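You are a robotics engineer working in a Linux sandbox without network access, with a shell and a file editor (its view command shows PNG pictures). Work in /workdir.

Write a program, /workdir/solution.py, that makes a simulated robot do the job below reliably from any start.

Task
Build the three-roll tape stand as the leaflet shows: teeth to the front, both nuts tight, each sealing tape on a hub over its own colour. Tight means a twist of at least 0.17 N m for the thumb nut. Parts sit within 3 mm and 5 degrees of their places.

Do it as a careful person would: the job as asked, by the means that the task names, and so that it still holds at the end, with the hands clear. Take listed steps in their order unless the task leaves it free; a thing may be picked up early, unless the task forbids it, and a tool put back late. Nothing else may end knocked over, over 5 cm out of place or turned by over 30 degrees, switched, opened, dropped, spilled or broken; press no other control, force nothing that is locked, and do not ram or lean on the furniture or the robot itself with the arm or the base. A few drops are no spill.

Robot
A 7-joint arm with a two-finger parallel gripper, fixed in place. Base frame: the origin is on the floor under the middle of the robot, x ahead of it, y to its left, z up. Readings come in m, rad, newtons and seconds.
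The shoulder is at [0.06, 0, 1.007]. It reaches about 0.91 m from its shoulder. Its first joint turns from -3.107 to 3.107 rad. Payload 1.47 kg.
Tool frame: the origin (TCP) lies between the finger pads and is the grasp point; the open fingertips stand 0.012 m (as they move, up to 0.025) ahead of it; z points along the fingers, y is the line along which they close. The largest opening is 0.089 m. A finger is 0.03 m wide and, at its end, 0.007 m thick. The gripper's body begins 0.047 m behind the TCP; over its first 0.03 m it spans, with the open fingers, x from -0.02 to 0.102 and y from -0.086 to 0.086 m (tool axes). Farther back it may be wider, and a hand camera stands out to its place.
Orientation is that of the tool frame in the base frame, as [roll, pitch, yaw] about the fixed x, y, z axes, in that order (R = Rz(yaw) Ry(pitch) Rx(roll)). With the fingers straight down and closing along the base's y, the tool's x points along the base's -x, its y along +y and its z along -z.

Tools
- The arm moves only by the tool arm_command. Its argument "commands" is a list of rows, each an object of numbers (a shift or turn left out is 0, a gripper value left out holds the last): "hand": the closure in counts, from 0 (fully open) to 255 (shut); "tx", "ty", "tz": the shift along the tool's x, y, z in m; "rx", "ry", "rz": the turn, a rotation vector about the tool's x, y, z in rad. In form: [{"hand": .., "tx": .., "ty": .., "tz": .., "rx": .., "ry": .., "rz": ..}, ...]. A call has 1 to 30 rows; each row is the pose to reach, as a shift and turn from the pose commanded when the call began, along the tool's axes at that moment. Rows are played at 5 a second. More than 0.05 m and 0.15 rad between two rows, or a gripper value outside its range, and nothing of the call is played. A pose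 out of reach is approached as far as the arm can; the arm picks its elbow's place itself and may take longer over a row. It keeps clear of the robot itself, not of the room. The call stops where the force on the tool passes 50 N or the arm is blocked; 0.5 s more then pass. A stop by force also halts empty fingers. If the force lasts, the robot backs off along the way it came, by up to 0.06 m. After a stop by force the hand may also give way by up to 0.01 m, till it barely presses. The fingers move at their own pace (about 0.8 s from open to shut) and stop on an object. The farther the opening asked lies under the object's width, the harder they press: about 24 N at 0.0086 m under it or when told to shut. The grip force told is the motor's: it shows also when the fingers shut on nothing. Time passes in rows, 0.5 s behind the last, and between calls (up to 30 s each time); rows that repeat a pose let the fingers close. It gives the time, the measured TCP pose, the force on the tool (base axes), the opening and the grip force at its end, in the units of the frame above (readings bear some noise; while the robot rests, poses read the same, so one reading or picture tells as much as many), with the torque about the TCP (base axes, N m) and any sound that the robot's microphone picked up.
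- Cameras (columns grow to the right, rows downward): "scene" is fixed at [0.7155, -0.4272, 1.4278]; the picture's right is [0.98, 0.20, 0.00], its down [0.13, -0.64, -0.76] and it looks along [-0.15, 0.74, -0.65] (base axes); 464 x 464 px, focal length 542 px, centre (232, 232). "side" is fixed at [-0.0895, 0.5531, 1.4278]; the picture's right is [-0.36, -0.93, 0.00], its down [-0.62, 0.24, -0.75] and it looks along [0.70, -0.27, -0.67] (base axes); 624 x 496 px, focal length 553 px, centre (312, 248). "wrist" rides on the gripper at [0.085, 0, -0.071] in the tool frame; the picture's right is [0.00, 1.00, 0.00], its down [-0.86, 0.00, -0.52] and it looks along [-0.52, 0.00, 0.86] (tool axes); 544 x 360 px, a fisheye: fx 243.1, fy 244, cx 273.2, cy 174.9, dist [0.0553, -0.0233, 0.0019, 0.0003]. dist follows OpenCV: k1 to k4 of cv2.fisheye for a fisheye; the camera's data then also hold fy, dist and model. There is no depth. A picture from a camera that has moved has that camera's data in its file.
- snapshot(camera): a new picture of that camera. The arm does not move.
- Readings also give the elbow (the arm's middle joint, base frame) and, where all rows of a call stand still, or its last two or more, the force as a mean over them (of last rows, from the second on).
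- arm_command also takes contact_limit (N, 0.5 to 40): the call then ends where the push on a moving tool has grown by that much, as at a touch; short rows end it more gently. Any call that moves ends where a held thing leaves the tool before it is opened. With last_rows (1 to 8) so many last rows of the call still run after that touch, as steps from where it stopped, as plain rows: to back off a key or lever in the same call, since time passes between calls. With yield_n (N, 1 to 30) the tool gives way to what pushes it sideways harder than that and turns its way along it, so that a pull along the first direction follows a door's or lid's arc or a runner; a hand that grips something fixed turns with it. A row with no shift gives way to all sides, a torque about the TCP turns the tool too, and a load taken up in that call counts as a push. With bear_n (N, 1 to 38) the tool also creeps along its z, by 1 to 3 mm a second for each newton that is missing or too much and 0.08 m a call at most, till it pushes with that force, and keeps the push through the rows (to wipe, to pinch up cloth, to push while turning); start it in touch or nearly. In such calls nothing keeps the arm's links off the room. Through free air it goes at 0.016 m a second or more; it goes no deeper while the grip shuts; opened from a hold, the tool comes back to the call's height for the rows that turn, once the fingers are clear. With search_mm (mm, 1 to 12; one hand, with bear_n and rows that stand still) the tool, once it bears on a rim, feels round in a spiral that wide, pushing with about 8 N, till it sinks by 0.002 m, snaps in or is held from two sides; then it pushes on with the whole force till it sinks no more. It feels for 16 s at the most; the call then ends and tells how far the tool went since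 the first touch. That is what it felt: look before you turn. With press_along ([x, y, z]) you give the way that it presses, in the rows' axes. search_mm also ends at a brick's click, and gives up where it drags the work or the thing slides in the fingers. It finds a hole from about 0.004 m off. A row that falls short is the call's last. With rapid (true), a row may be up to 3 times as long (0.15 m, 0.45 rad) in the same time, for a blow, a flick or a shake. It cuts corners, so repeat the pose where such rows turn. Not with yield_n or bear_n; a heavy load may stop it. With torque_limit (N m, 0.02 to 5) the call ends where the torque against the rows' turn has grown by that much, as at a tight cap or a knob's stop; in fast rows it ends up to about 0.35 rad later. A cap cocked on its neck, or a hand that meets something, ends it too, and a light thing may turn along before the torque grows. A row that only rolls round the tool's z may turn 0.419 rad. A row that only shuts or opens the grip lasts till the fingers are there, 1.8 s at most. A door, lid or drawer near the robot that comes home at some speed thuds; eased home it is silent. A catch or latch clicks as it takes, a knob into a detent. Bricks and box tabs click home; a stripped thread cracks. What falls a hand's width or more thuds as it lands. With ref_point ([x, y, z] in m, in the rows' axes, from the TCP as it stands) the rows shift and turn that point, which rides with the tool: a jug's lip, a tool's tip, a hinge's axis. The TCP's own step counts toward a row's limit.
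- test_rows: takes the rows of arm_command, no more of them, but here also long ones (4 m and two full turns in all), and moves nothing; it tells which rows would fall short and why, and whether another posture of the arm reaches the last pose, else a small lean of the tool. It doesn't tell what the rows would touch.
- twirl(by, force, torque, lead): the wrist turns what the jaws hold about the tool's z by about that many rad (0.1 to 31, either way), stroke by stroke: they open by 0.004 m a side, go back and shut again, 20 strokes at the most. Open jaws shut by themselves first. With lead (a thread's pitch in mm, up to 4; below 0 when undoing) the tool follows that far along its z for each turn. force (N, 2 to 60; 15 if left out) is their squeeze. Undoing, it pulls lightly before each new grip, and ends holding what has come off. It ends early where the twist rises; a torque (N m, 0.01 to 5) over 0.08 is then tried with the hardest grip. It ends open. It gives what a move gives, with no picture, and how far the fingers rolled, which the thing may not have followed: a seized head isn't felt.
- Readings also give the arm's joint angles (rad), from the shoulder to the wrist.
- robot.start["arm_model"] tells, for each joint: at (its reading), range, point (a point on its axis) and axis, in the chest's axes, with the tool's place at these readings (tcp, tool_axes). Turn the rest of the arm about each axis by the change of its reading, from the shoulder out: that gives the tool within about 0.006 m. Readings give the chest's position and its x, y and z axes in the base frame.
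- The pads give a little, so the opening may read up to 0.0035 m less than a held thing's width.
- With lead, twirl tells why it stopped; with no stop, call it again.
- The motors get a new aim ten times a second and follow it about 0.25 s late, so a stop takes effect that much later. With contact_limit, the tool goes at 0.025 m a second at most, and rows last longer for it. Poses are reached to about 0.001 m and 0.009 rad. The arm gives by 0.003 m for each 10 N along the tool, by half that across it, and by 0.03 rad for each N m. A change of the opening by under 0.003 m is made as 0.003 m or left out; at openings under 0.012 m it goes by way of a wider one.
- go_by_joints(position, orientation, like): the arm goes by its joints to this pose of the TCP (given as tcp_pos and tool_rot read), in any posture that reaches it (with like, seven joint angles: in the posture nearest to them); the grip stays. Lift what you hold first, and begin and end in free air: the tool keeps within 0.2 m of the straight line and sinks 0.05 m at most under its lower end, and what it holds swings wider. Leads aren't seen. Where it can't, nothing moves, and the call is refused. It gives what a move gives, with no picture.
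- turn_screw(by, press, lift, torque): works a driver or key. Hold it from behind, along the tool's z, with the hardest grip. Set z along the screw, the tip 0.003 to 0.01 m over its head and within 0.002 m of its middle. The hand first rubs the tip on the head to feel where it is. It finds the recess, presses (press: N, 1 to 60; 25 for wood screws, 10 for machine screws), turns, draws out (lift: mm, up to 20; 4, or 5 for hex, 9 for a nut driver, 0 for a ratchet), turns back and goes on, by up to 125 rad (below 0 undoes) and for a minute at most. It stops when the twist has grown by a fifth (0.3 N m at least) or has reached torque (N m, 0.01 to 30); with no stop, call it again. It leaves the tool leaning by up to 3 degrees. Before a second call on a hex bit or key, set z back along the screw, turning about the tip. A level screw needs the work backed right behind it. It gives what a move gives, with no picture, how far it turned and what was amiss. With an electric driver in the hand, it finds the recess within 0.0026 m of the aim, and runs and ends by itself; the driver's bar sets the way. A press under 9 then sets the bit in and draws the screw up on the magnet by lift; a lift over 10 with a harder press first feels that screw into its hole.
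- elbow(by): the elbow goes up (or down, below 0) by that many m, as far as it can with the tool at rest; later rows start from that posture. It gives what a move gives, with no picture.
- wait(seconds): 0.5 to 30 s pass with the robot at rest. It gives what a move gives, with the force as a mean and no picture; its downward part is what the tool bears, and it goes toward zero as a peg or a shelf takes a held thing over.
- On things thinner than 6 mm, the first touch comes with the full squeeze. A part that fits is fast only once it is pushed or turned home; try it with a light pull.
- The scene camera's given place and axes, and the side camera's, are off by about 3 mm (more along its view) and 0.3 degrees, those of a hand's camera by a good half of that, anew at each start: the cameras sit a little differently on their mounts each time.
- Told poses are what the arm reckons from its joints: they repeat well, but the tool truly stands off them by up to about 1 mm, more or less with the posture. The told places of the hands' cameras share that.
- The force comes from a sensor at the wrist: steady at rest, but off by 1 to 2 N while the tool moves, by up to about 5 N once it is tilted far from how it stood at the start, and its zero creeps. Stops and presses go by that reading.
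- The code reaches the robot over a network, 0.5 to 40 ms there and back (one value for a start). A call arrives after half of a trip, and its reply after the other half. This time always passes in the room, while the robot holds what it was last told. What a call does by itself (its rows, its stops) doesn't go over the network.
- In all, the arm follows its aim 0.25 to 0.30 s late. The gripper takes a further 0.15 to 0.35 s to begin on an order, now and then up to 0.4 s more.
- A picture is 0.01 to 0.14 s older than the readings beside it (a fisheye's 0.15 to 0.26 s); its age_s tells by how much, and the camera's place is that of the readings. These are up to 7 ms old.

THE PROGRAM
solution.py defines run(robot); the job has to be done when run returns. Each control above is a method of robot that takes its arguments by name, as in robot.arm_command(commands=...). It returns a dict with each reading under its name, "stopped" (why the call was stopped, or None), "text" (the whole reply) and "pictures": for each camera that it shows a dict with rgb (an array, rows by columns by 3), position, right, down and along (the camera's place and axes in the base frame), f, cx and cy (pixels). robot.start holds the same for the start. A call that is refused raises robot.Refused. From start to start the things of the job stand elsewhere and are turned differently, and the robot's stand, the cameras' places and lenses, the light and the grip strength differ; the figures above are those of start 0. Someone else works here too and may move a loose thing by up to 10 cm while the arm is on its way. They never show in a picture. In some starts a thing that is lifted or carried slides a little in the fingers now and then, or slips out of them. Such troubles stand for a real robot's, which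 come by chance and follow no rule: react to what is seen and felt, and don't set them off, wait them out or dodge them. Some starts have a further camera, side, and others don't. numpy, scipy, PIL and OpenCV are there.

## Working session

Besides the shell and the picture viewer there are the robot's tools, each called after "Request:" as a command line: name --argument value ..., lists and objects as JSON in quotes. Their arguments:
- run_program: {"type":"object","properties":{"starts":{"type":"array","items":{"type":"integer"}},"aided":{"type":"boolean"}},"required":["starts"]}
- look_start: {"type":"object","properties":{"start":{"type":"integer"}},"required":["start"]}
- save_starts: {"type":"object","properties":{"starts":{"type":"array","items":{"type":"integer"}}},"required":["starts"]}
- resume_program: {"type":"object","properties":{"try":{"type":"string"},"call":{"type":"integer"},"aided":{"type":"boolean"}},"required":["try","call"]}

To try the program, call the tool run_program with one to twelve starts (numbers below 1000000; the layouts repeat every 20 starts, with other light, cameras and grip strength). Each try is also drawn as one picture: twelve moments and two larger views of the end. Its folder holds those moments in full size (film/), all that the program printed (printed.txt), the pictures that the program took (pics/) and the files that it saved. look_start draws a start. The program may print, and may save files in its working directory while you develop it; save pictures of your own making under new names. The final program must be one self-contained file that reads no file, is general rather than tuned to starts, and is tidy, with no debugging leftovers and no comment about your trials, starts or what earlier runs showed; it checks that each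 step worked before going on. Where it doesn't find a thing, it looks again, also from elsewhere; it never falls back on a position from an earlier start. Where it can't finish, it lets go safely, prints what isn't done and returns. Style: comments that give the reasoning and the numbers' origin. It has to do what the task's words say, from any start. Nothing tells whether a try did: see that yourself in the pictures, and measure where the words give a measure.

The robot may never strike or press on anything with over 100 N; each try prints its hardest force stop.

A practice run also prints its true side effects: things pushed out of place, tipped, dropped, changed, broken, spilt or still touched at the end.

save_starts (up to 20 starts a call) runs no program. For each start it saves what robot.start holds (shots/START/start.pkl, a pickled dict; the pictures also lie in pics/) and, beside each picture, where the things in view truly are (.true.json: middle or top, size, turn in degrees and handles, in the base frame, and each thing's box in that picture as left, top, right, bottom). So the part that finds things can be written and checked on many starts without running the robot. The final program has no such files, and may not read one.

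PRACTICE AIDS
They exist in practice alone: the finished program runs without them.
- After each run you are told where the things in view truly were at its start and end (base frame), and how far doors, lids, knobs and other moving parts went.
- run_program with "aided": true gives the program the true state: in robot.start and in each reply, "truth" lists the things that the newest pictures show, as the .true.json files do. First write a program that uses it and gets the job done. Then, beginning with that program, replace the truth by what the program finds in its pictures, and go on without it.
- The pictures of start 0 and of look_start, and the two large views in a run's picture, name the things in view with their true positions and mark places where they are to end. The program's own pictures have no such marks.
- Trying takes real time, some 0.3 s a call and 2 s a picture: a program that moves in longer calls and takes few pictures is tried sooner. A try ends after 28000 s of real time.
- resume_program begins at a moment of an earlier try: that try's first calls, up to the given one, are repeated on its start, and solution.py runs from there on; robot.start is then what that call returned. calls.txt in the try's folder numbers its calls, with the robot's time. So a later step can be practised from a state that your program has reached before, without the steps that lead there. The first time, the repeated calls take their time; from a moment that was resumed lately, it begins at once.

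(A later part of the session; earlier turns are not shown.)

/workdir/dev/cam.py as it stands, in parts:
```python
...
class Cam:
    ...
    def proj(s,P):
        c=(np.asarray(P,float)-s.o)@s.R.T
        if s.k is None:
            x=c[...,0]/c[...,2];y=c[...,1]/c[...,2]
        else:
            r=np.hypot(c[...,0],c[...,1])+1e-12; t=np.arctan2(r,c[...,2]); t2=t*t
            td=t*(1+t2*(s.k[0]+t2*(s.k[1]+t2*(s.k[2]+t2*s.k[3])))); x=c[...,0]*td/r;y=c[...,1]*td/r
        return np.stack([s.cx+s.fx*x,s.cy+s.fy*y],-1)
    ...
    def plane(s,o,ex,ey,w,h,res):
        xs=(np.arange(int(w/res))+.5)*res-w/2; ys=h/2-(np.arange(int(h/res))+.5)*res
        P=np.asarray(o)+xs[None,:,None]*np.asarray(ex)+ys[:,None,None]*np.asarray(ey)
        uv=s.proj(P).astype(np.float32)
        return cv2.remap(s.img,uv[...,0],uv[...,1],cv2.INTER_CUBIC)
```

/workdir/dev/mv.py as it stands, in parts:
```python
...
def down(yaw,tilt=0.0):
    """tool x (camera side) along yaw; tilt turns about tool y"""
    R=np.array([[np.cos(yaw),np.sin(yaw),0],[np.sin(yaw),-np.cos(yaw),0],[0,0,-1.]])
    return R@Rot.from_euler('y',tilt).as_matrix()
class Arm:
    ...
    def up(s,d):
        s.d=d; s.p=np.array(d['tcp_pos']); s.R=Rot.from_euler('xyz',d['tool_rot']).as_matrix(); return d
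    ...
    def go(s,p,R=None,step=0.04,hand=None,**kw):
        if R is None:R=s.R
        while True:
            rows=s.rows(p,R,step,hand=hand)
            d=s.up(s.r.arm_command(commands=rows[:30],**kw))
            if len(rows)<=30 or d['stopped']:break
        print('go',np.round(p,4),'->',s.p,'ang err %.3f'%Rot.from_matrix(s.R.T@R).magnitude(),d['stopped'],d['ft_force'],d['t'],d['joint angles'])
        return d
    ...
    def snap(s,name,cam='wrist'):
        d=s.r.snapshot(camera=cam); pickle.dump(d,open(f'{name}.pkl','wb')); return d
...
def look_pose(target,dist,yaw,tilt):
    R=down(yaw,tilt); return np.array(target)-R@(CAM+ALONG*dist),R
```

View /workdir/v/a.png

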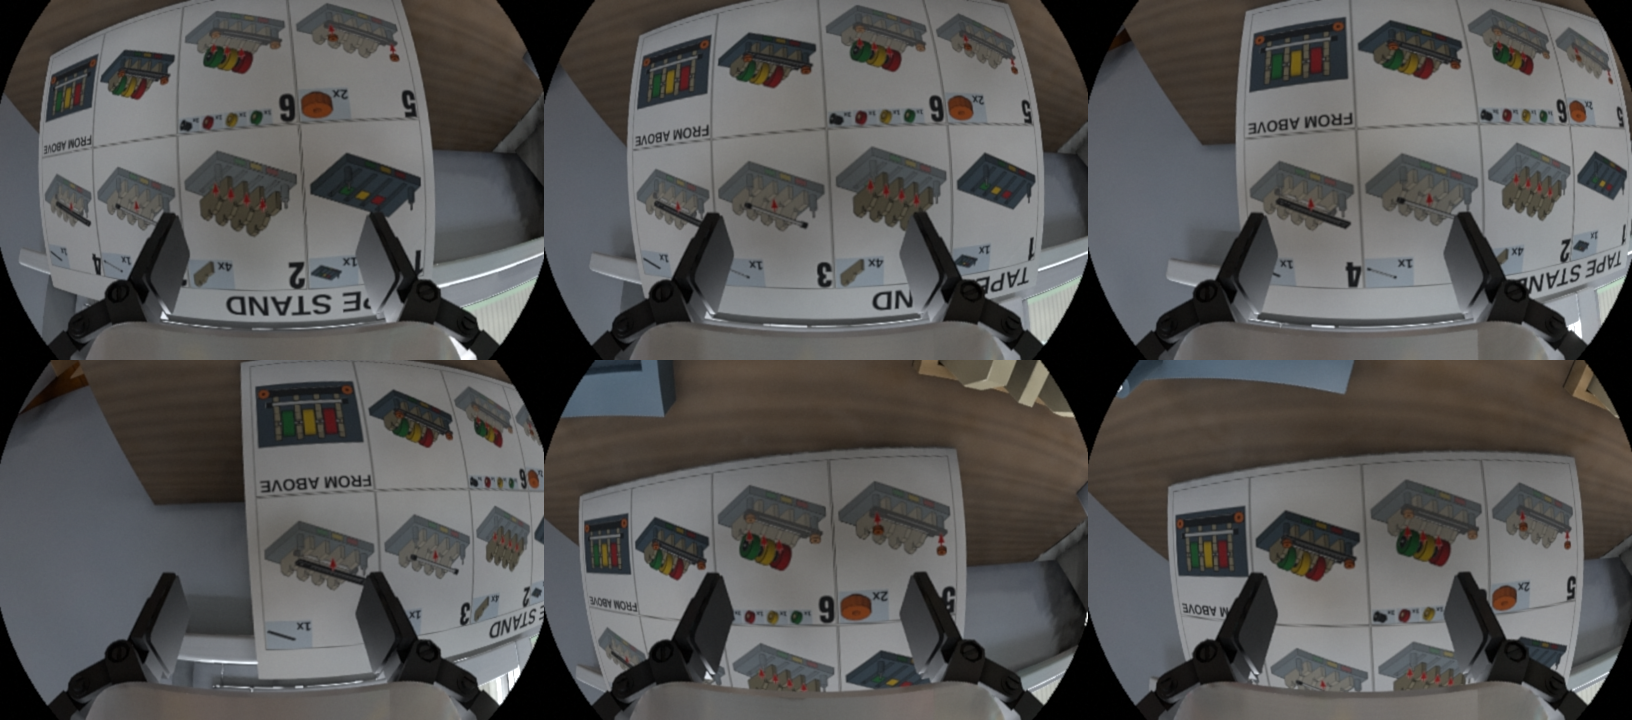

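```bash
cd /workdir; python3 -c "
import sys;sys.path.insert(0,'dev')
from cam import *
import pickle
a=np.radians(-84);ex=np.array([np.cos(a),np.sin(a),0]);n=np.array([-np.sin(a),np.cos(a),0]);ey=n*np.sin(.52)+np.array([0,0,np.cos(.52)])
o=np.array([0.735,-0.1,0.862])
C=[Cam(pickle.load(open(f'runs/003_start3/leaf{i}.pkl','rb'))['pictures']['wrist']) for i in range(8)]
f=lambda i,x,y:(np.clip(C[i].plane(o+ex*x+ey*y,ex,ey,.14,.14,.00026)*1.6,0,255)[:,:,::-1]).astype(np.uint8)
cv2.imwrite('v/a.png',np.vstack([np.hstack([f(0,-.06,.04),f(1,.05,.04),f(2,.15,.04)]),np.hstack([f(7,-.06,-.07),f(6,.05,-.07),f(5,.15,-.07)])]))
"
```

```text
(no output)
```

View /workdir/v/a.png

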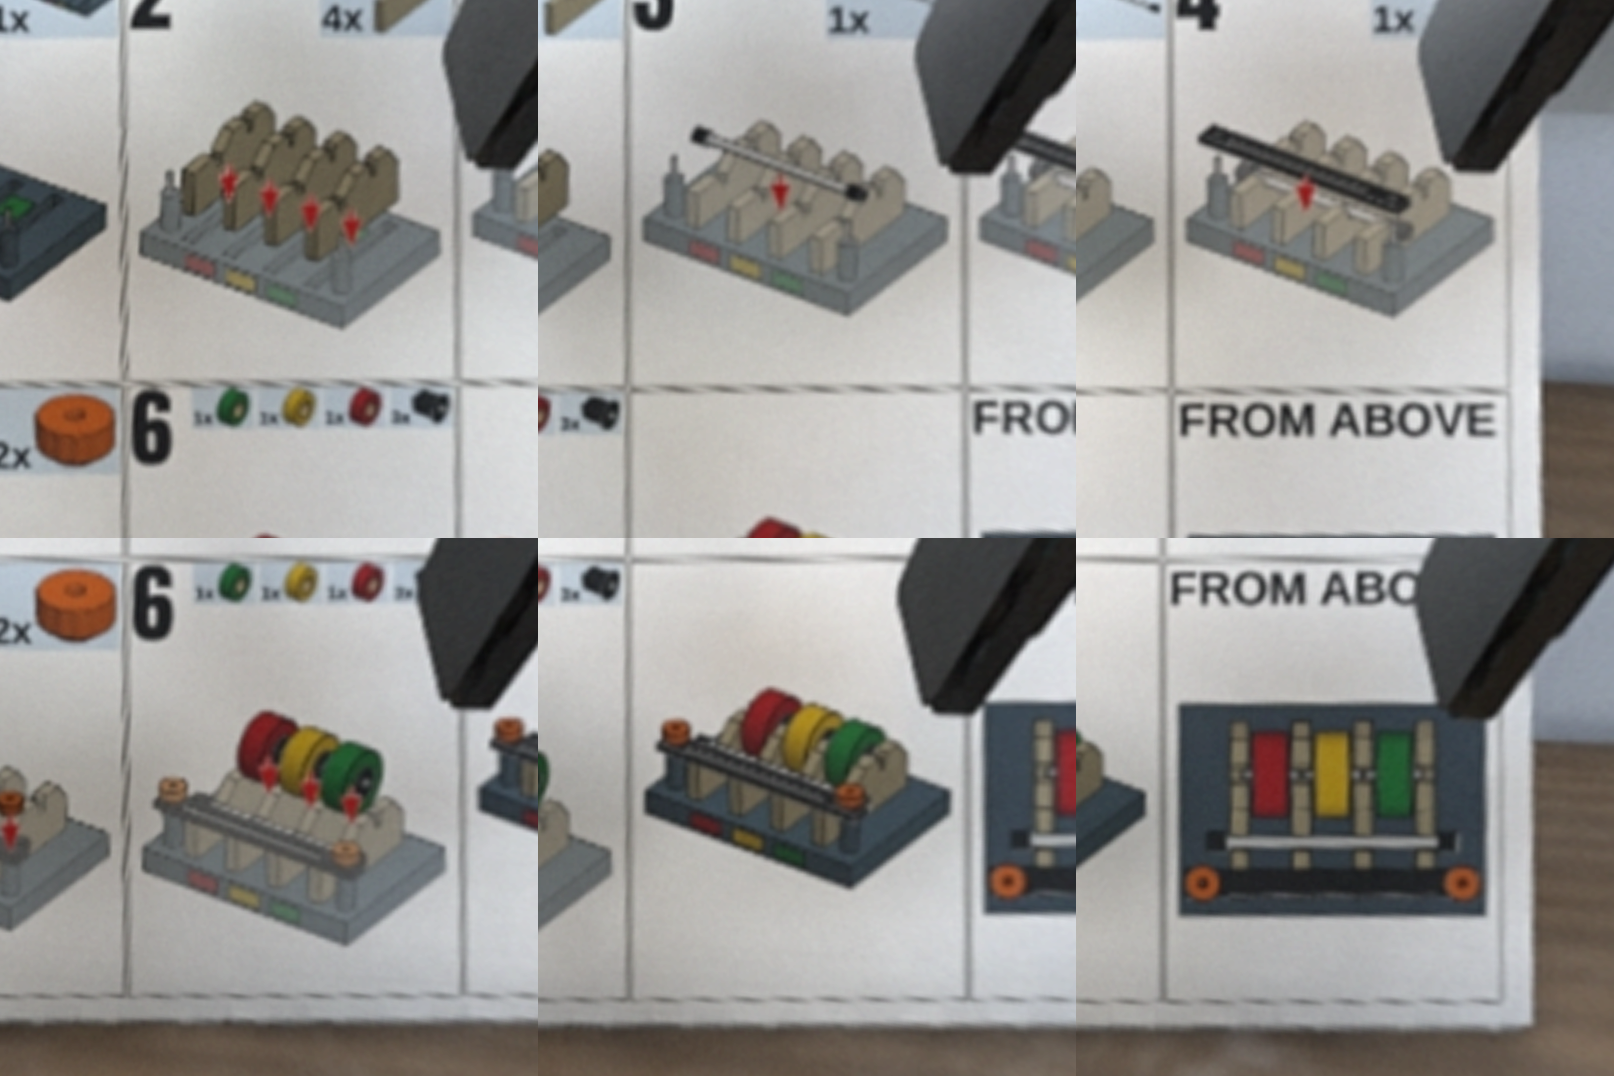

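```bash
cd /workdir; cat > solution.py <<'EOF'
import sys,os
sys.path.insert(0,'/workdir/dev')
from mv import *
def run(robot):
    a=Arm(robot)
    def view(name,t,dist,yaw,tilt):
        p,R=look_pose(t,dist,yaw,tilt)
        a.go(p,R); a.up(robot.wait(seconds=0.5)); a.snap(name)
    def turn(t,y0,y1):
        for y in np.linspace(y0,y1,3)[1:]: a.go([t[0],t[1],0.92],down(y))
    B=[0.504,-0.159,0.75];P=[0.532,0.115,0.77];T=[0.325,0.114,0.75];H=[0.427,-0.39,0.76];N=[0.327,-0.151,0.74]
    yaws=[np.pi,1.5*np.pi,2*np.pi,2.5*np.pi]
    for k,y in enumerate(yaws):
        if k: turn(B,yaws[k-1],y)
        view(f'base{k}',B,0.2,y,0.0)
        view(f'baseT{k}',B,0.2,y,0.5)
        a.go(a.p+[0,0,0.06],down(y))
        view(f'plate{k}',P,0.17,y,0.0)
        view(f'plateS{k}',P,0.19,y,-0.35) if k!=2 else None
        a.go(a.p+[0,0,0.06],down(y))
        view(f'bar{k}',T,0.16,y,0.0)
        view(f'barT{k}',T,0.16,y,0.4)
        a.go(a.p+[0,0,0.08],down(y))
        view(f'nut{k}',N,0.13,y,0.0)
        a.go(a.p+[0,0,0.08],down(y))
        view(f'hub{k}',H,0.17,y,0.0)
        view(f'hubS{k}',H,0.19,y,-0.35)
        a.go(a.p+[0,0,0.08],down(y))
EOF
sed -i 's/^        print(.go.,np.round(p,4).*$/        if d["stopped"] or np.linalg.norm(s.p-p)>0.003: print("go",np.round(p,4),"->",s.p,d["stopped"],d["ft_force"],d["t"],d["joint angles"])/' dev/mv.py
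```

```text
(no output)
```

Request:
run_program --starts '[3]'

```text
start 3: the program ran to its end; ended at 136 s after 131 calls; force stops 0; side effects: none; picture: runs/004_start3/film.png
truly, at the start (base frame, m): tape stand base middle [0.504, -0.159, 0.769], turned -15.0 degrees; cheek plate middle [0.531, 0.169, 0.764], turned -89.0 degrees; cheek plate middle [0.532, 0.133, 0.764], turned -89.0 degrees; cheek plate middle [0.533, 0.097, 0.764], turned 91.0 degrees; cheek plate middle [0.534, 0.061, 0.764], turned -89.0 degrees; sealing tape middle [0.43, -0.429, 0.767], turned -86.0 degrees; roll hub middle [0.335, -0.361, 0.756], turned -86.0 degrees; sealing tape middle [0.52, -0.424, 0.767], turned -86.0 degrees; roll hub middle [0.425, -0.355, 0.756], turned -86.0 degrees; sealing tape middle [0.34, -0.435, 0.767], turned -86.0 degrees; roll hub middle [0.515, -0.35, 0.756], turned -86.0 degrees; guide rod middle [0.35, 0.114, 0.75], turned -91.0 degrees; tear bar middle [0.3, 0.114, 0.754], turned -91.0 degrees; thumb nut middle [0.327, -0.151, 0.737], turned -135.0 degrees; thumb nut middle [0.297, -0.201, 0.737], turned -124.0 degrees; cheek holder middle [0.532, 0.115, 0.737], turned -89.0 degrees
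truly, at the end (base frame, m): tape stand base middle [0.504, -0.159, 0.769], turned -15.0 degrees; cheek plate middle [0.531, 0.169, 0.764], turned -89.0 degrees; cheek plate middle [0.532, 0.133, 0.764], turned -89.0 degrees; cheek plate middle [0.533, 0.097, 0.764], turned 91.0 degrees; cheek plate middle [0.534, 0.061, 0.764], turned -89.0 degrees; sealing tape middle [0.43, -0.429, 0.767], turned -86.0 degrees; roll hub middle [0.335, -0.361, 0.756], turned -86.0 degrees; sealing tape middle [0.52, -0.424, 0.767], turned -86.0 degrees; roll hub middle [0.425, -0.355, 0.756], turned -86.0 degrees; sealing tape middle [0.34, -0.435, 0.767], turned -86.0 degrees; roll hub middle [0.515, -0.35, 0.756], turned -86.0 degrees; guide rod middle [0.35, 0.114, 0.75], turned -91.0 degrees; tear bar middle [0.3, 0.114, 0.754], turned -91.0 degrees; thumb nut middle [0.327, -0.151, 0.737], turned -135.0 degrees; thumb nut middle [0.297, -0.201, 0.737], turned -124.0 degrees; roll holder middle [0.428, -0.401, 0.742], turned -86.0 degrees
```

```bash
cd /workdir; cat > dev/mont.py <<'EOF'
import sys,pickle,cv2,numpy as np
def mont(ims,cols,scale=1.0):
    ims=[cv2.resize(i,None,fx=scale,fy=scale,interpolation=cv2.INTER_CUBIC) if scale!=1 else i for i in ims]
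    while len(ims)%cols: ims.append(np.zeros_like(ims[0]))
    return np.vstack([np.hstack(ims[i:i+cols]) for i in range(0,len(ims),cols)])
if __name__=='__main__':
    d=sys.argv[1]; cols=int(sys.argv[2]); sc=float(sys.argv[3])
    ims=[pickle.load(open(f'{d}/{n}.pkl','rb'))['pictures']['wrist']['rgb'][:300,40:504,::-1] for n in sys.argv[4:]]
    cv2.imwrite('v/a.png',mont(ims,cols,sc))
EOF
python3 dev/mont.py runs/004_start3 2 1.7 base0 baseT1 plate1 plateS0; cp v/a.png v/b.png; python3 dev/mont.py runs/004_start3 2 1.7 bar0 bar2 hubS1 hubS0
```

```text
(no output)
```

View /workdir/v/b.png

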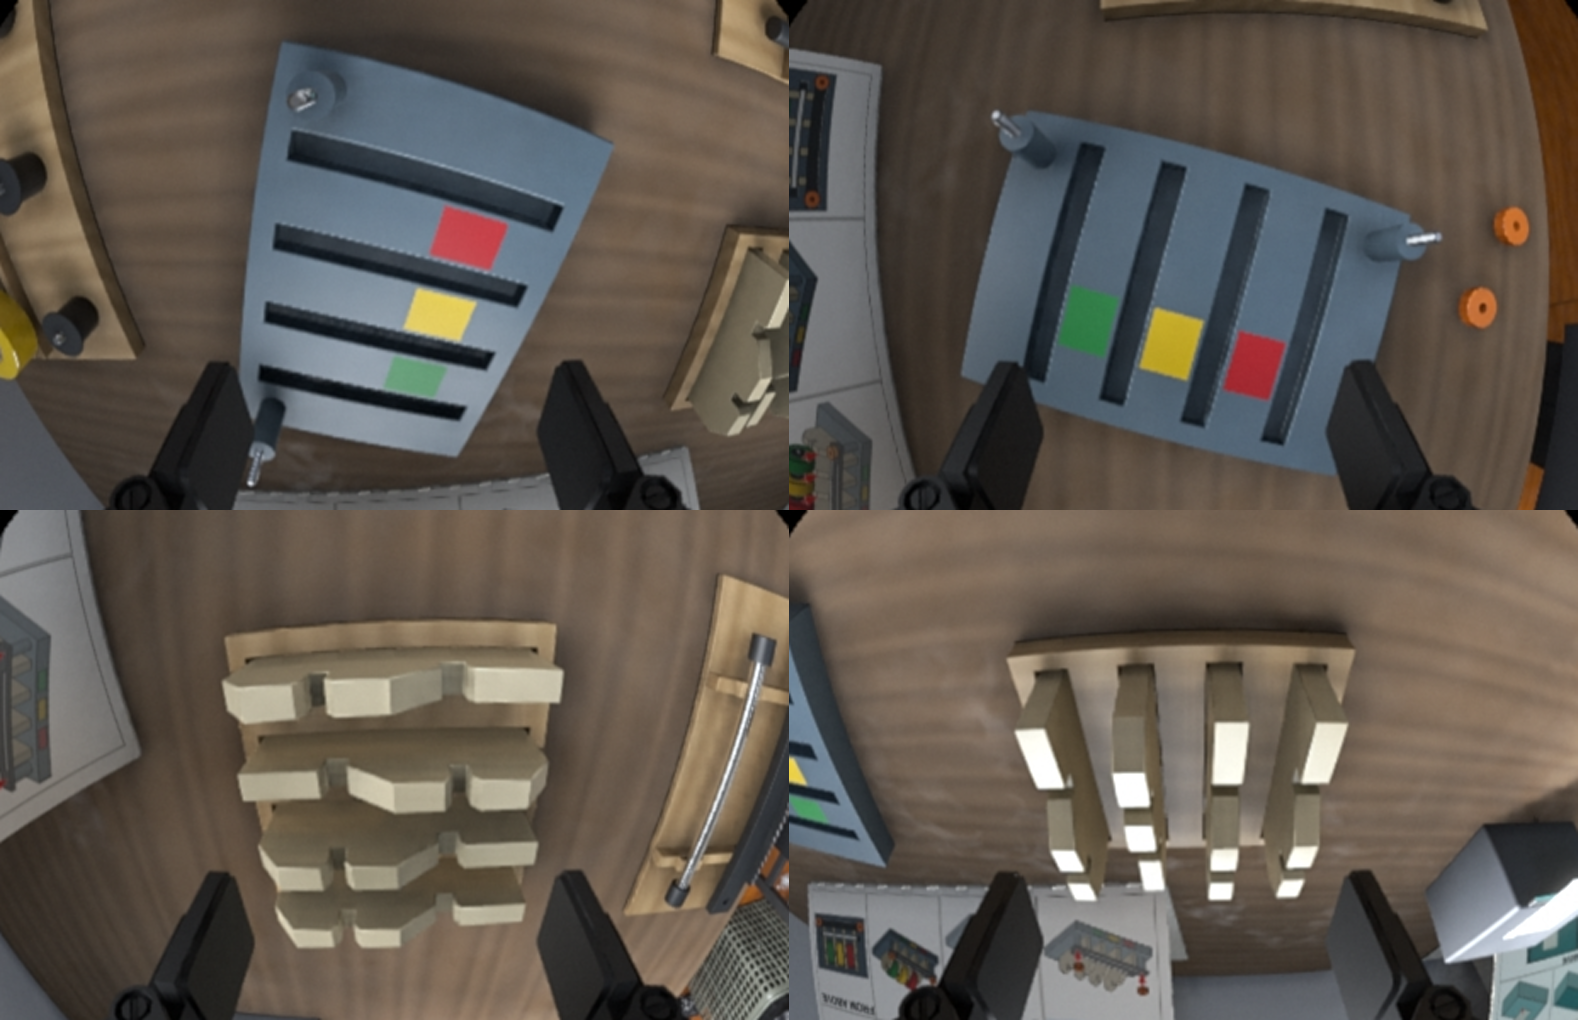

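View /workdir/v/a.png

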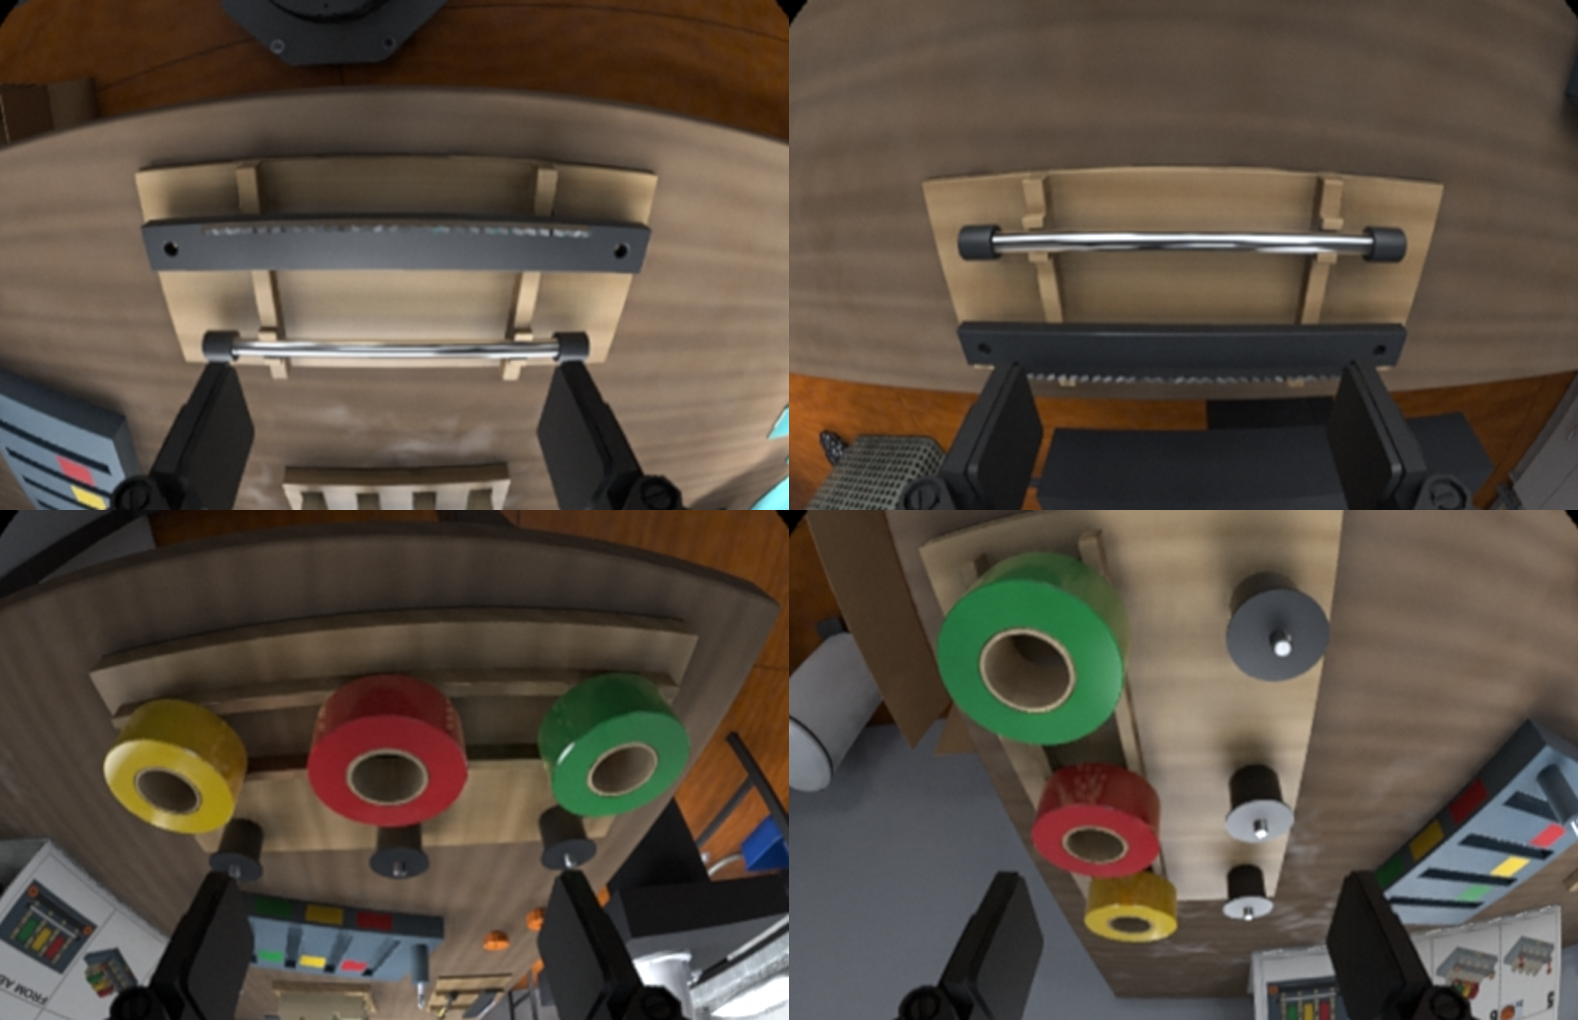

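```bash
cd /workdir; cat > dev/ortho.py <<'EOF'
import sys;sys.path.insert(0,'/workdir/dev')
from cam import *
import pickle
from mont import mont
def load(run,n): return Cam(pickle.load(open(f'/workdir/runs/{run}/{n}.pkl','rb'))['pictures']['wrist'])
def grid(im,res,step=0.01):
    im=np.ascontiguousarray(im[:,:,::-1]);h,w=im.shape[:2]
    for k in range(-30,31):
        x=int(round(w/2+k*step/res));y=int(round(h/2-k*step/res))
        for j in range(-30,31):
            yy=int(round(h/2-j*step/res))
            if 0<=x<w and 0<=yy<h: cv2.circle(im,(x,yy),1 if (k or j) else 3,(0,255,255) if k%5 or j%5 else (255,0,255),-1)
    return im
def axes(deg):
    a=np.radians(deg);return np.array([np.cos(a),np.sin(a),0]),np.array([-np.sin(a),np.cos(a),0])
EOF
python3 -c "
import sys;sys.path.insert(0,'dev')
from ortho import *
R='004_start3'
ex,ey=axes(-15);r=.0003
A=[grid(load(R,n).plane([.504,-.159,.748],ex,ey,.23,.165,r),r) for n in ('baseT1','baseT3')]
ex,ey=axes(-89);r=.0003*140/230
ez=np.array([0,0,1.])
B=[grid(load(R,n).plane(o,ey,ez,.14,.10,r),r) for n,o in (('plateS1',np.array([.534,.061,.764])+ex*.006),('plateS3',np.array([.531,.169,.764])-ex*.006))]
B=[cv2.resize(b,A[0].shape[1::-1]) for b in B]
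cv2.imwrite('v/a.png',mont(A+B,2))
"
```

```text
(no output)
```

View /workdir/v/a.png

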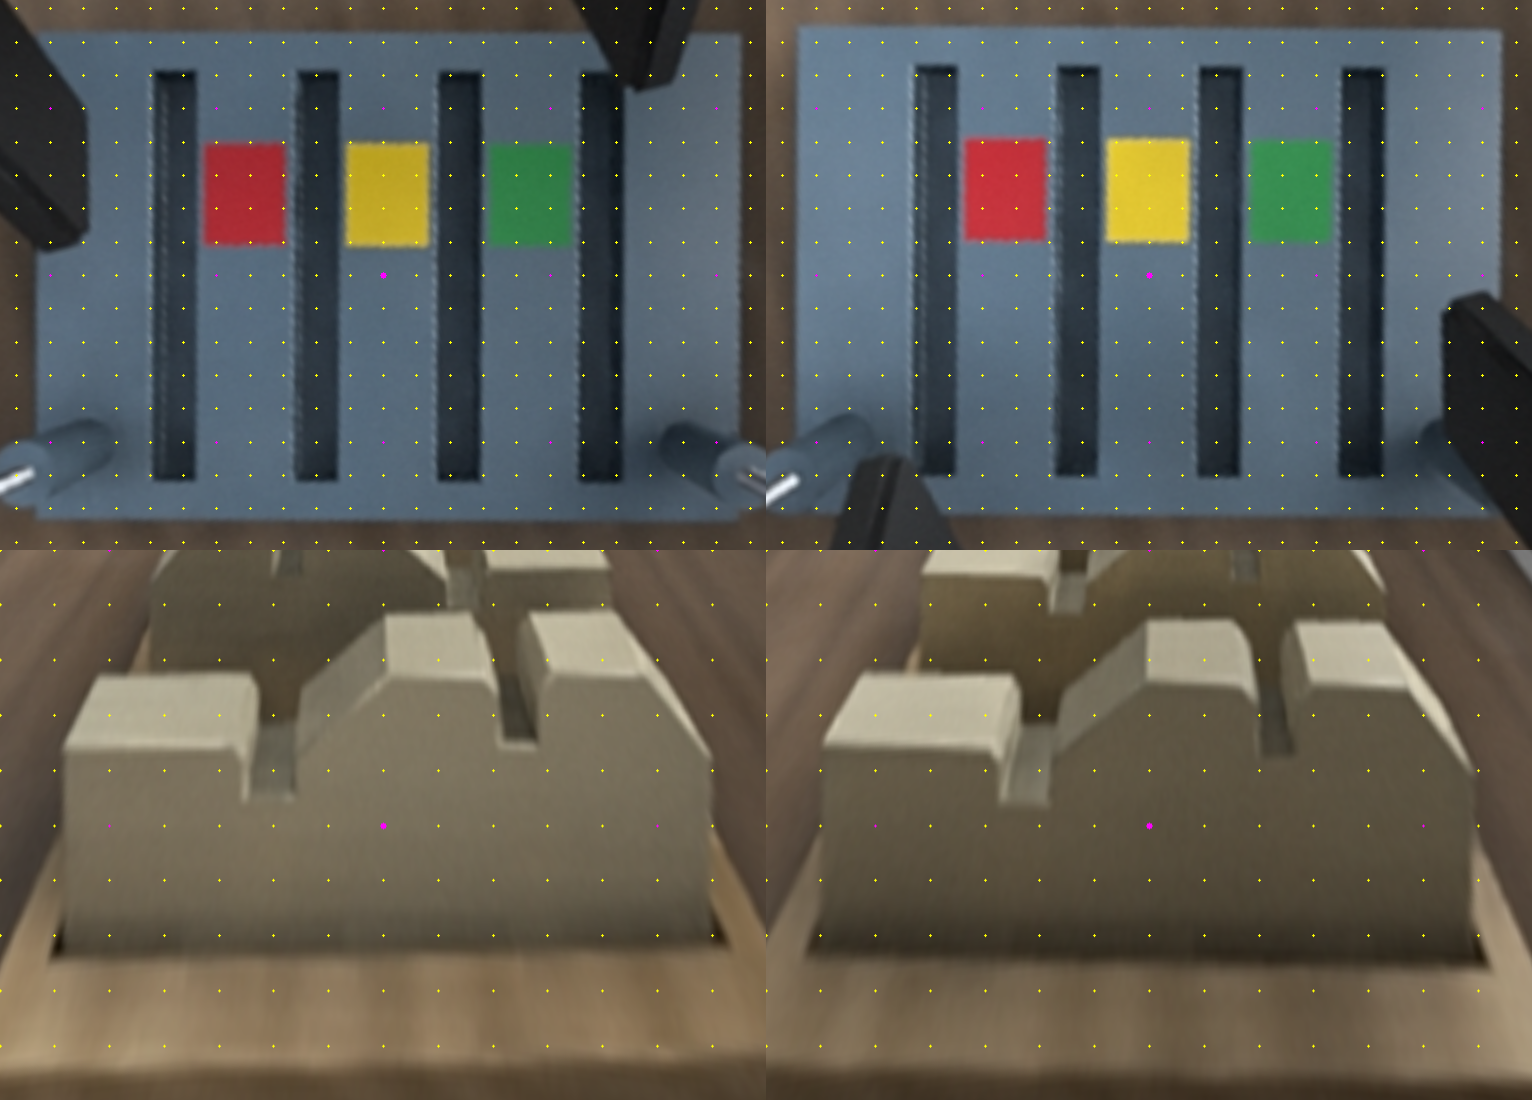

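```bash
cd /workdir; cat > dev/meas.py <<'EOF'
"""dev only: parametric multi-view measuring"""
import sys;sys.path.insert(0,'/workdir/dev')
from cam import *
from ortho import load,mont
from scipy.spatial.transform import Rotation as Rot
from scipy.optimize import least_squares
from scipy.spatial import ConvexHull
import copy
MM=1e-3
class Sh:
    def __init__(s): s.P=[];s.T=[];s.cyl=[];s.sol=[]
    def seg(s,a,b,n):
        a=np.array(a,float);b=np.array(b,float);t=(np.arange(n)+1)/(n+1)
        s.P.append(a+(b-a)*t[:,None]);s.T.append(np.tile((b-a)/np.linalg.norm(b-a),(n,1)))
    def rect(s,x,y,w,h,z,nw,nh):
        for k in (-1,1):
            s.seg([x-w/2,y+k*h/2,z],[x+w/2,y+k*h/2,z],nw);s.seg([x+k*w/2,y-h/2,z],[x+k*w/2,y+h/2,z],nh)
    def circ(s,c,r,n,ax=2):
        a=np.arange(n)*2*np.pi/n;E=np.roll(np.eye(3),2-ax,1)
        s.P.append(np.array(c)+r*(np.cos(a)[:,None]*E[0]+np.sin(a)[:,None]*E[1]));s.T.append(-np.sin(a)[:,None]*E[0]+np.cos(a)[:,None]*E[1])
    def box(s,lo,hi): s.sol.append(np.array([[x,y,z] for x in (lo[0],hi[0]) for y in (lo[1],hi[1]) for z in (lo[2],hi[2])]))
    def rod(s,a,b,r,n,ax=2):
        s.cyl.append((np.array(a,float),np.array(b,float),r,n));t=np.arange(16)*np.pi/8;E=np.roll(np.eye(3),2-ax,1)
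        ring=r*(np.cos(t)[:,None]*E[0]+np.sin(t)[:,None]*E[1]);s.sol.append(np.vstack([ring+a,ring+b]))
    def samples(s,o):
        P=list(s.P);T=list(s.T)
        for a,b,r,n in s.cyl:
            u=(b-a)/np.linalg.norm(b-a);v=o-a;v=v-u*(v@u);d=np.linalg.norm(v);v/=d;w=np.cross(u,v);c=min(r/d,1)
            t=(np.arange(n)+1)/(n+1)
            for k in(-1,1): P.append(a+(b-a)*t[:,None]+r*(c*v+k*np.sqrt(1-c*c)*w));T.append(np.tile(u,(n,1)))
        return np.vstack(P),np.vstack(T)
def hidden(o,P,sol):
    h=np.zeros(len(P),bool);D=P-o
    for V in sol:
        e=ConvexHull(V).equations;num=-(e[:,:3]@o+e[:,3]+.25);den=D@e[:,:3].T
        with np.errstate(all='ignore'): t=num/den
        t0=np.where(den<0,t,0).max(1);t1=np.where(den>0,t,1).min(1);h|=(np.maximum(t0,0)<np.minimum(t1,1))
    return h
def fixcam(c,x):
    d=copy.copy(c);d.o=c.o+c.R.T@(x[:3]*MM);d.R=Rot.from_rotvec(x[3:6]*1e-3).as_matrix()@c.R;return d
def fingers(uv): return (uv[:,1]>208)&((abs(uv[:,0]-273)>75)|(uv[:,1]>310))
def measure(model,par,free,cams,fix,fitcam=False,sched=(6,4,3,2,2,1.5,1.5),show=None):
    par=dict(par);fix=np.array(fix,float)
    def world(p,c):
        s=model(p);R=Rot.from_euler('z',p['yaw'],degrees=True).as_matrix();t=np.array([p['X'],p['Y'],p.get('Z',730)])
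        o=R.T@(c.o/MM-t);P,T=s.samples(o);return s,o,P,(P@R.T+t)*MM,T@R.T
    for rng in sched:
        C=[]
        for c0 in cams:
            c=fixcam(c0,fix);s,o,P,W,T=world(par,c);uv=c.proj(W);t=c.proj(W+T*1e-4)-uv;ln=np.linalg.norm(t,axis=1);t/=ln[:,None];n=t[:,::-1]*[1,-1]
            ok=~hidden(o,P,s.sol)&~fingers(uv)&(uv[:,1]>6)&(np.hypot(*(uv-[273,175]).T)<255)
            ds=np.arange(-rng-1,rng+1.01,.25);img=cv2.GaussianBlur(c.img.astype(np.float32),(0,0),.6)
            pr=0
            for k in(-1,0,1):
                q=(uv[:,None]+n[:,None]*ds[None,:,None]+t[:,None]*k).astype(np.float32);pr=pr+cv2.remap(img,q[...,0],q[...,1],cv2.INTER_CUBIC)/3
            g=np.linalg.norm(pr[:,4:]-pr[:,:-4],axis=2);dd=ds[2:-2]
            pk=(g[:,1:-1]>=g[:,2:])&(g[:,1:-1]>=g[:,:-2]);sc=pk*np.minimum(g[:,1:-1],30)*np.exp(-.5*(dd[1:-1]/rng*1.3)**2)
            j=sc.argmax(1)+1;i=np.arange(len(j));a,b,e=g[i,j-1],g[i,j],g[i,j+1];off=dd[j]+.25*.5*(a-e)/np.minimum(a-2*b+e,-1e-6)
            ok&=(b>4)&(sc.max(1)>0);C.append((ok,n[ok],(uv+n*off[:,None])[ok],np.minimum(b[ok]/15,1)))
        def res(x):
            p=dict(par);p.update(zip(free,x));f=x[len(free):] if fitcam else fix;r=[]
            for c0,(ok,n,q,w) in zip(cams,C):
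                c=fixcam(c0,f);r.append(((c.proj(world(p,c)[3][ok])-q)*n).sum(1)*w)
            return np.concatenate(r)
        r=least_squares(res,np.r_[[par[k] for k in free],fix if fitcam else []],loss='cauchy',f_scale=max(.3,rng/6),max_nfev=6,diff_step=None)
        par.update(zip(free,r.x));fix=r.x[len(free):] if fitcam else fix
    print({k:round(float(par[k]),2) for k in free},'cam',fix.round(2),'med',np.median(abs(r.fun)).round(3),len(r.fun))
    if show:
        ims=[]
        for i in show:
            c=fixcam(cams[i],fix);s,o,P,W,T=world(par,c);uv=c.proj(W);ok=~hidden(o,P,s.sol);k=3
            im=cv2.resize(c.img[:,:,::-1],None,fx=k,fy=k,interpolation=cv2.INTER_CUBIC)
            for u in uv[ok]: cv2.circle(im,tuple(np.int32((u+.5)*k-.5+.5)),1,(0,255,255),-1)
            m=np.clip(np.int32(uv.mean(0)*k),[400,300],[544*k-400,360*k-300]);ims.append(im[m[1]-300:m[1]+300,m[0]-400:m[0]+400])
        cv2.imwrite('/workdir/v/a.png',mont(ims,2))
    return par,fix
EOF
cat > dev/m1.py <<'EOF'
from meas import *
R='004_start3'
def base(p):
    s=Sh();h=p['h'];s.rect(0,0,p['W'],p['D'],h,24,18);s.box([-p['W']/2,-p['D']/2,0],[p['W']/2,p['D']/2,h])
    for i in range(4): s.rect((i-1.5)*p['pitch'],p['sy'],p['sw'],p['sl'],h,2,14)
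    for i in range(3): s.rect((i-1)*p['pitch'],p['py'],p['pw'],p['pl'],h+p['pz'],4,5)
    for k in(-1,1):
        x=k*p['qx'];y=p['qy'];s.rod([x,y,h],[x,y,p['qh']],p['qr'],6);s.circ([x,y,p['qh']],p['qr'],12);s.rod([x,y,p['qh']],[x,y,79],p['sr'],4)
    return s
par=dict(X=504,Y=-159,yaw=-15,h=20,W=208,D=144,pitch=42,sy=0,sw=13,sl=121,py=24,pw=24,pl=30,pz=0.1,qx=90,qy=-52,qh=54,qr=7,sr=2.5)
cams=[load(R,f'base{t}{k}') for t in('','T') for k in range(4)]
par,fix=measure(base,par,['X','Y','yaw','h'],cams,np.zeros(6),True)
par,fix=measure(base,par,[k for k in par if k not in('W','D','pz')],cams,fix,True,sched=(4,3,2,2,1.5),show=(0,1,6,7))
par,fix=measure(base,par,[k for k in par if k not in('pitch','pz')],cams,fix,True,sched=(2,1.5))
EOF
cd dev; time python3 m1.py
```

```text
{'X': 504.56, 'Y': -159.19, 'yaw': -16.29, 'h': 22.85} cam [  1.54   0.84  -1.62  -0.31   3.47 -18.15] med 0.228 2157
{'X': 504.57, 'Y': -159.19, 'yaw': -16.35, 'h': 22.89, 'pitch': 42.01, 'sy': -0.1, 'sw': 13.0, 'sl': 121.43, 'py': 24.06, 'pw': 23.82, 'pl': 30.09, 'qx': 87.82, 'qy': -50.13, 'qh': 57.72, 'qr': 7.91, 'sr': 1.09} cam [  1.51   0.63  -1.75   0.71   3.35 -18.08] med 0.216 2269
{'X': 504.58, 'Y': -159.17, 'yaw': -16.38, 'h': 22.95, 'W': 207.67, 'D': 144.24, 'sy': -0.12, 'sw': 13.0, 'sl': 121.44, 'py': 24.04, 'pw': 23.82, 'pl': 30.12, 'qx': 87.86, 'qy': -50.17, 'qh': 57.67, 'qr': 7.92, 'sr': 1.09} cam [  1.51   0.59  -1.81   0.95   3.32 -18.43] med 0.217 2270
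real	0m10.807s
user	0m16.971s
sys	0m0.120s
```

View /workdir/v/a.png

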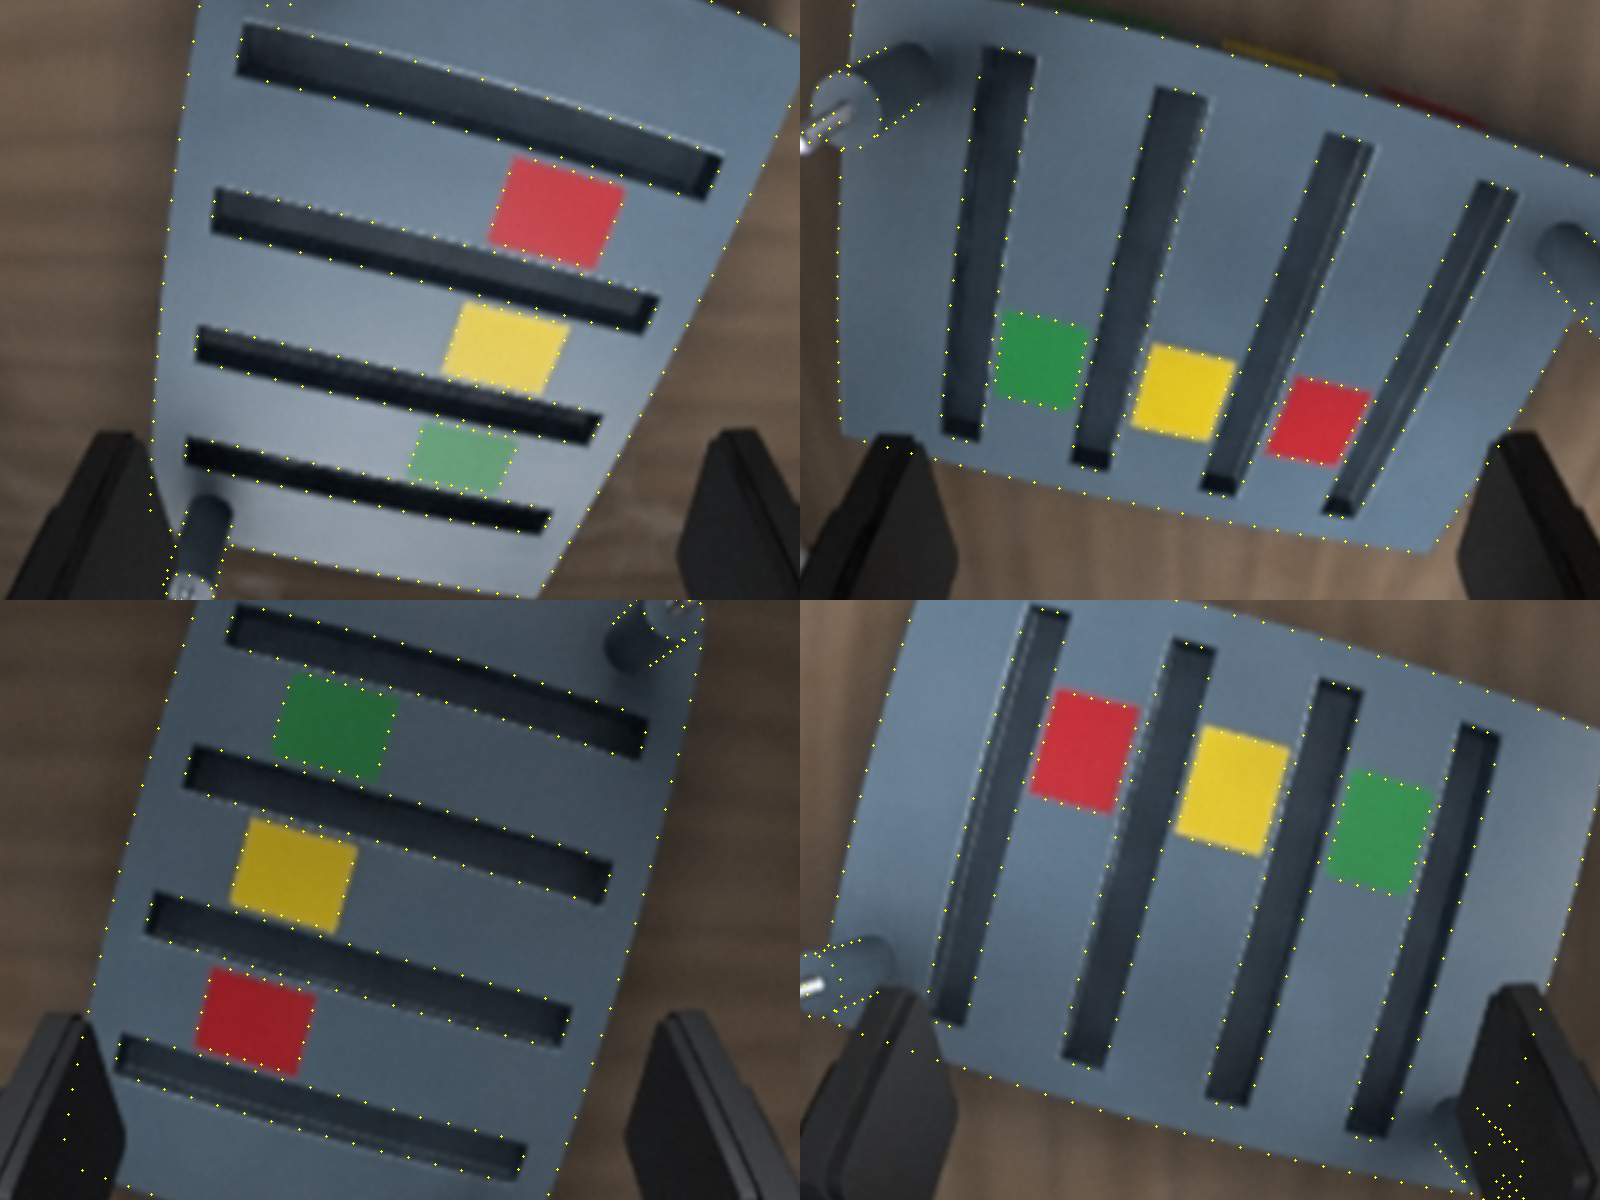

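```bash
cd /workdir; python3 -c "
import json,glob
S=set()
for f in glob.glob('shots/*/pics/*.true.json'):
    for t in json.load(open(f))['things']: S.add((t['name'],tuple(t['size']),tuple(t['foot_top_z'])))
for s in sorted(S):print(s)
"; cd dev; sed -i 's/            return np.concatenate(r)/            return np.concatenate(r+[np.repeat(f*[.1,.1,.1,.06,.06,.06],4)])/' meas.py
cat > m1.py <<'EOF'
from meas import *
R='004_start3'
def base(p):
    s=Sh();h=p['h'];s.rect(0,0,p['W'],p['D'],h,24,18);s.box([-p['W']/2,-p['D']/2,0],[p['W']/2,p['D']/2,h])
    for i in range(4): s.rect((i-1.5)*p['pitch'],p['sy'],p['sw'],p['sl'],h,2,14)
    for i in range(3): s.rect((i-1)*p['pitch'],p['py'],p['pw'],p['pl'],h+p['pz'],4,5)
    for k in(-1,1):
        x=k*p['qx'];y=p['qy'];s.rod([x,y,h],[x,y,p['qh']],p['qr'],6);s.circ([x,y,p['qh']],p['qr'],12);s.rod([x,y,p['qh']],[x,y,79],p['sr'],4)
    return s
if __name__=='__main__':
  par=dict(X=504,Y=-159,yaw=-15,h=22,W=208,D=144,pitch=42,sy=0,sw=13,sl=121.4,py=24,pw=24,pl=30,pz=0.1,qx=88,qy=-52,qh=56,qr=7,sr=2.5)
  cams=[load(R,f'base{t}{k}') for t in('','T') for k in range(4)]+[load(R,n) for n in('nut0','hub1','plate3','plate0','bar0','hub0','barT0','plate2')]
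  par,fix=measure(base,par,['X','Y','yaw','h'],cams,[1,0,-1,0,0,0],True)
  par,fix=measure(base,par,[k for k in par if k not in('W','D','pz','sr')],cams,fix,True,sched=(3,2,2,1.5))
  ims=[]
  for i in (0,1,2,3,4,5,7,8):
    c=fixcam(cams[i],fix);Rm=Rot.from_euler('z',par['yaw'],degrees=True).as_matrix();t=np.array([par['X'],par['Y'],730])
    best=None
    for k in(-1,1):
        o=(Rm@[k*par['qx'],par['qy'],50]+t)*MM;uv=c.proj(o);v=o-c.o;sc=np.hypot(*v[:2])/np.linalg.norm(v)**2*(not fingers(uv[None])[0])*(30<uv[1])*(50<uv[0]<490)
        if best is None or sc>best[0]:best=(sc,o,v)
    _,o,v=best;ex=np.cross(v,[0,0,1]);ex/=np.linalg.norm(ex)
    from ortho import grid
    ims.append(grid(c.plane(o,ex,[0,0,1],.05,.08,.00014),.00014,.005))
  cv2.imwrite('/workdir/v/a.png',mont(ims,4))
EOF
python3 m1.py
```

```text
('bar holder', (0.22, 0.1, 0.021), (0.73, 0.751))
('cheek holder', (0.144, 0.14, 0.014), (0.73, 0.744))
('cheek plate', (0.012, 0.12, 0.056), (0.736, 0.792))
('guide rod', (0.17, 0.014, 0.014), (0.742, 0.758))
('roll holder', (0.14, 0.256, 0.025), (0.73, 0.755))
('roll hub', (0.031, 0.031, 0.04), (0.736, 0.776))
('sealing tape', (0.058, 0.058, 0.024), (0.755, 0.779))
('tape stand base', (0.208, 0.144, 0.079), (0.73, 0.809))
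('tear bar', (0.2, 0.02, 0.015), (0.746, 0.761))
('thumb nut', (0.024, 0.024, 0.014), (0.73, 0.744))
{'X': 504.6, 'Y': -159.15, 'yaw': -15.5, 'h': 22.92} cam [ 0.82  0.51 -1.72  1.15 -0.19 -3.84] med 0.25 2652
{'X': 504.58, 'Y': -159.19, 'yaw': -15.5, 'h': 22.94, 'pitch': 42.0, 'sy': -0.1, 'sw': 12.98, 'sl': 121.33, 'py': 24.04, 'pw': 23.83, 'pl': 30.09, 'qx': 88.02, 'qy': -50.11, 'qh': 57.28, 'qr': 7.94} cam [ 0.78  0.62 -1.73  0.63 -0.3  -3.88] med 0.231 2731
```

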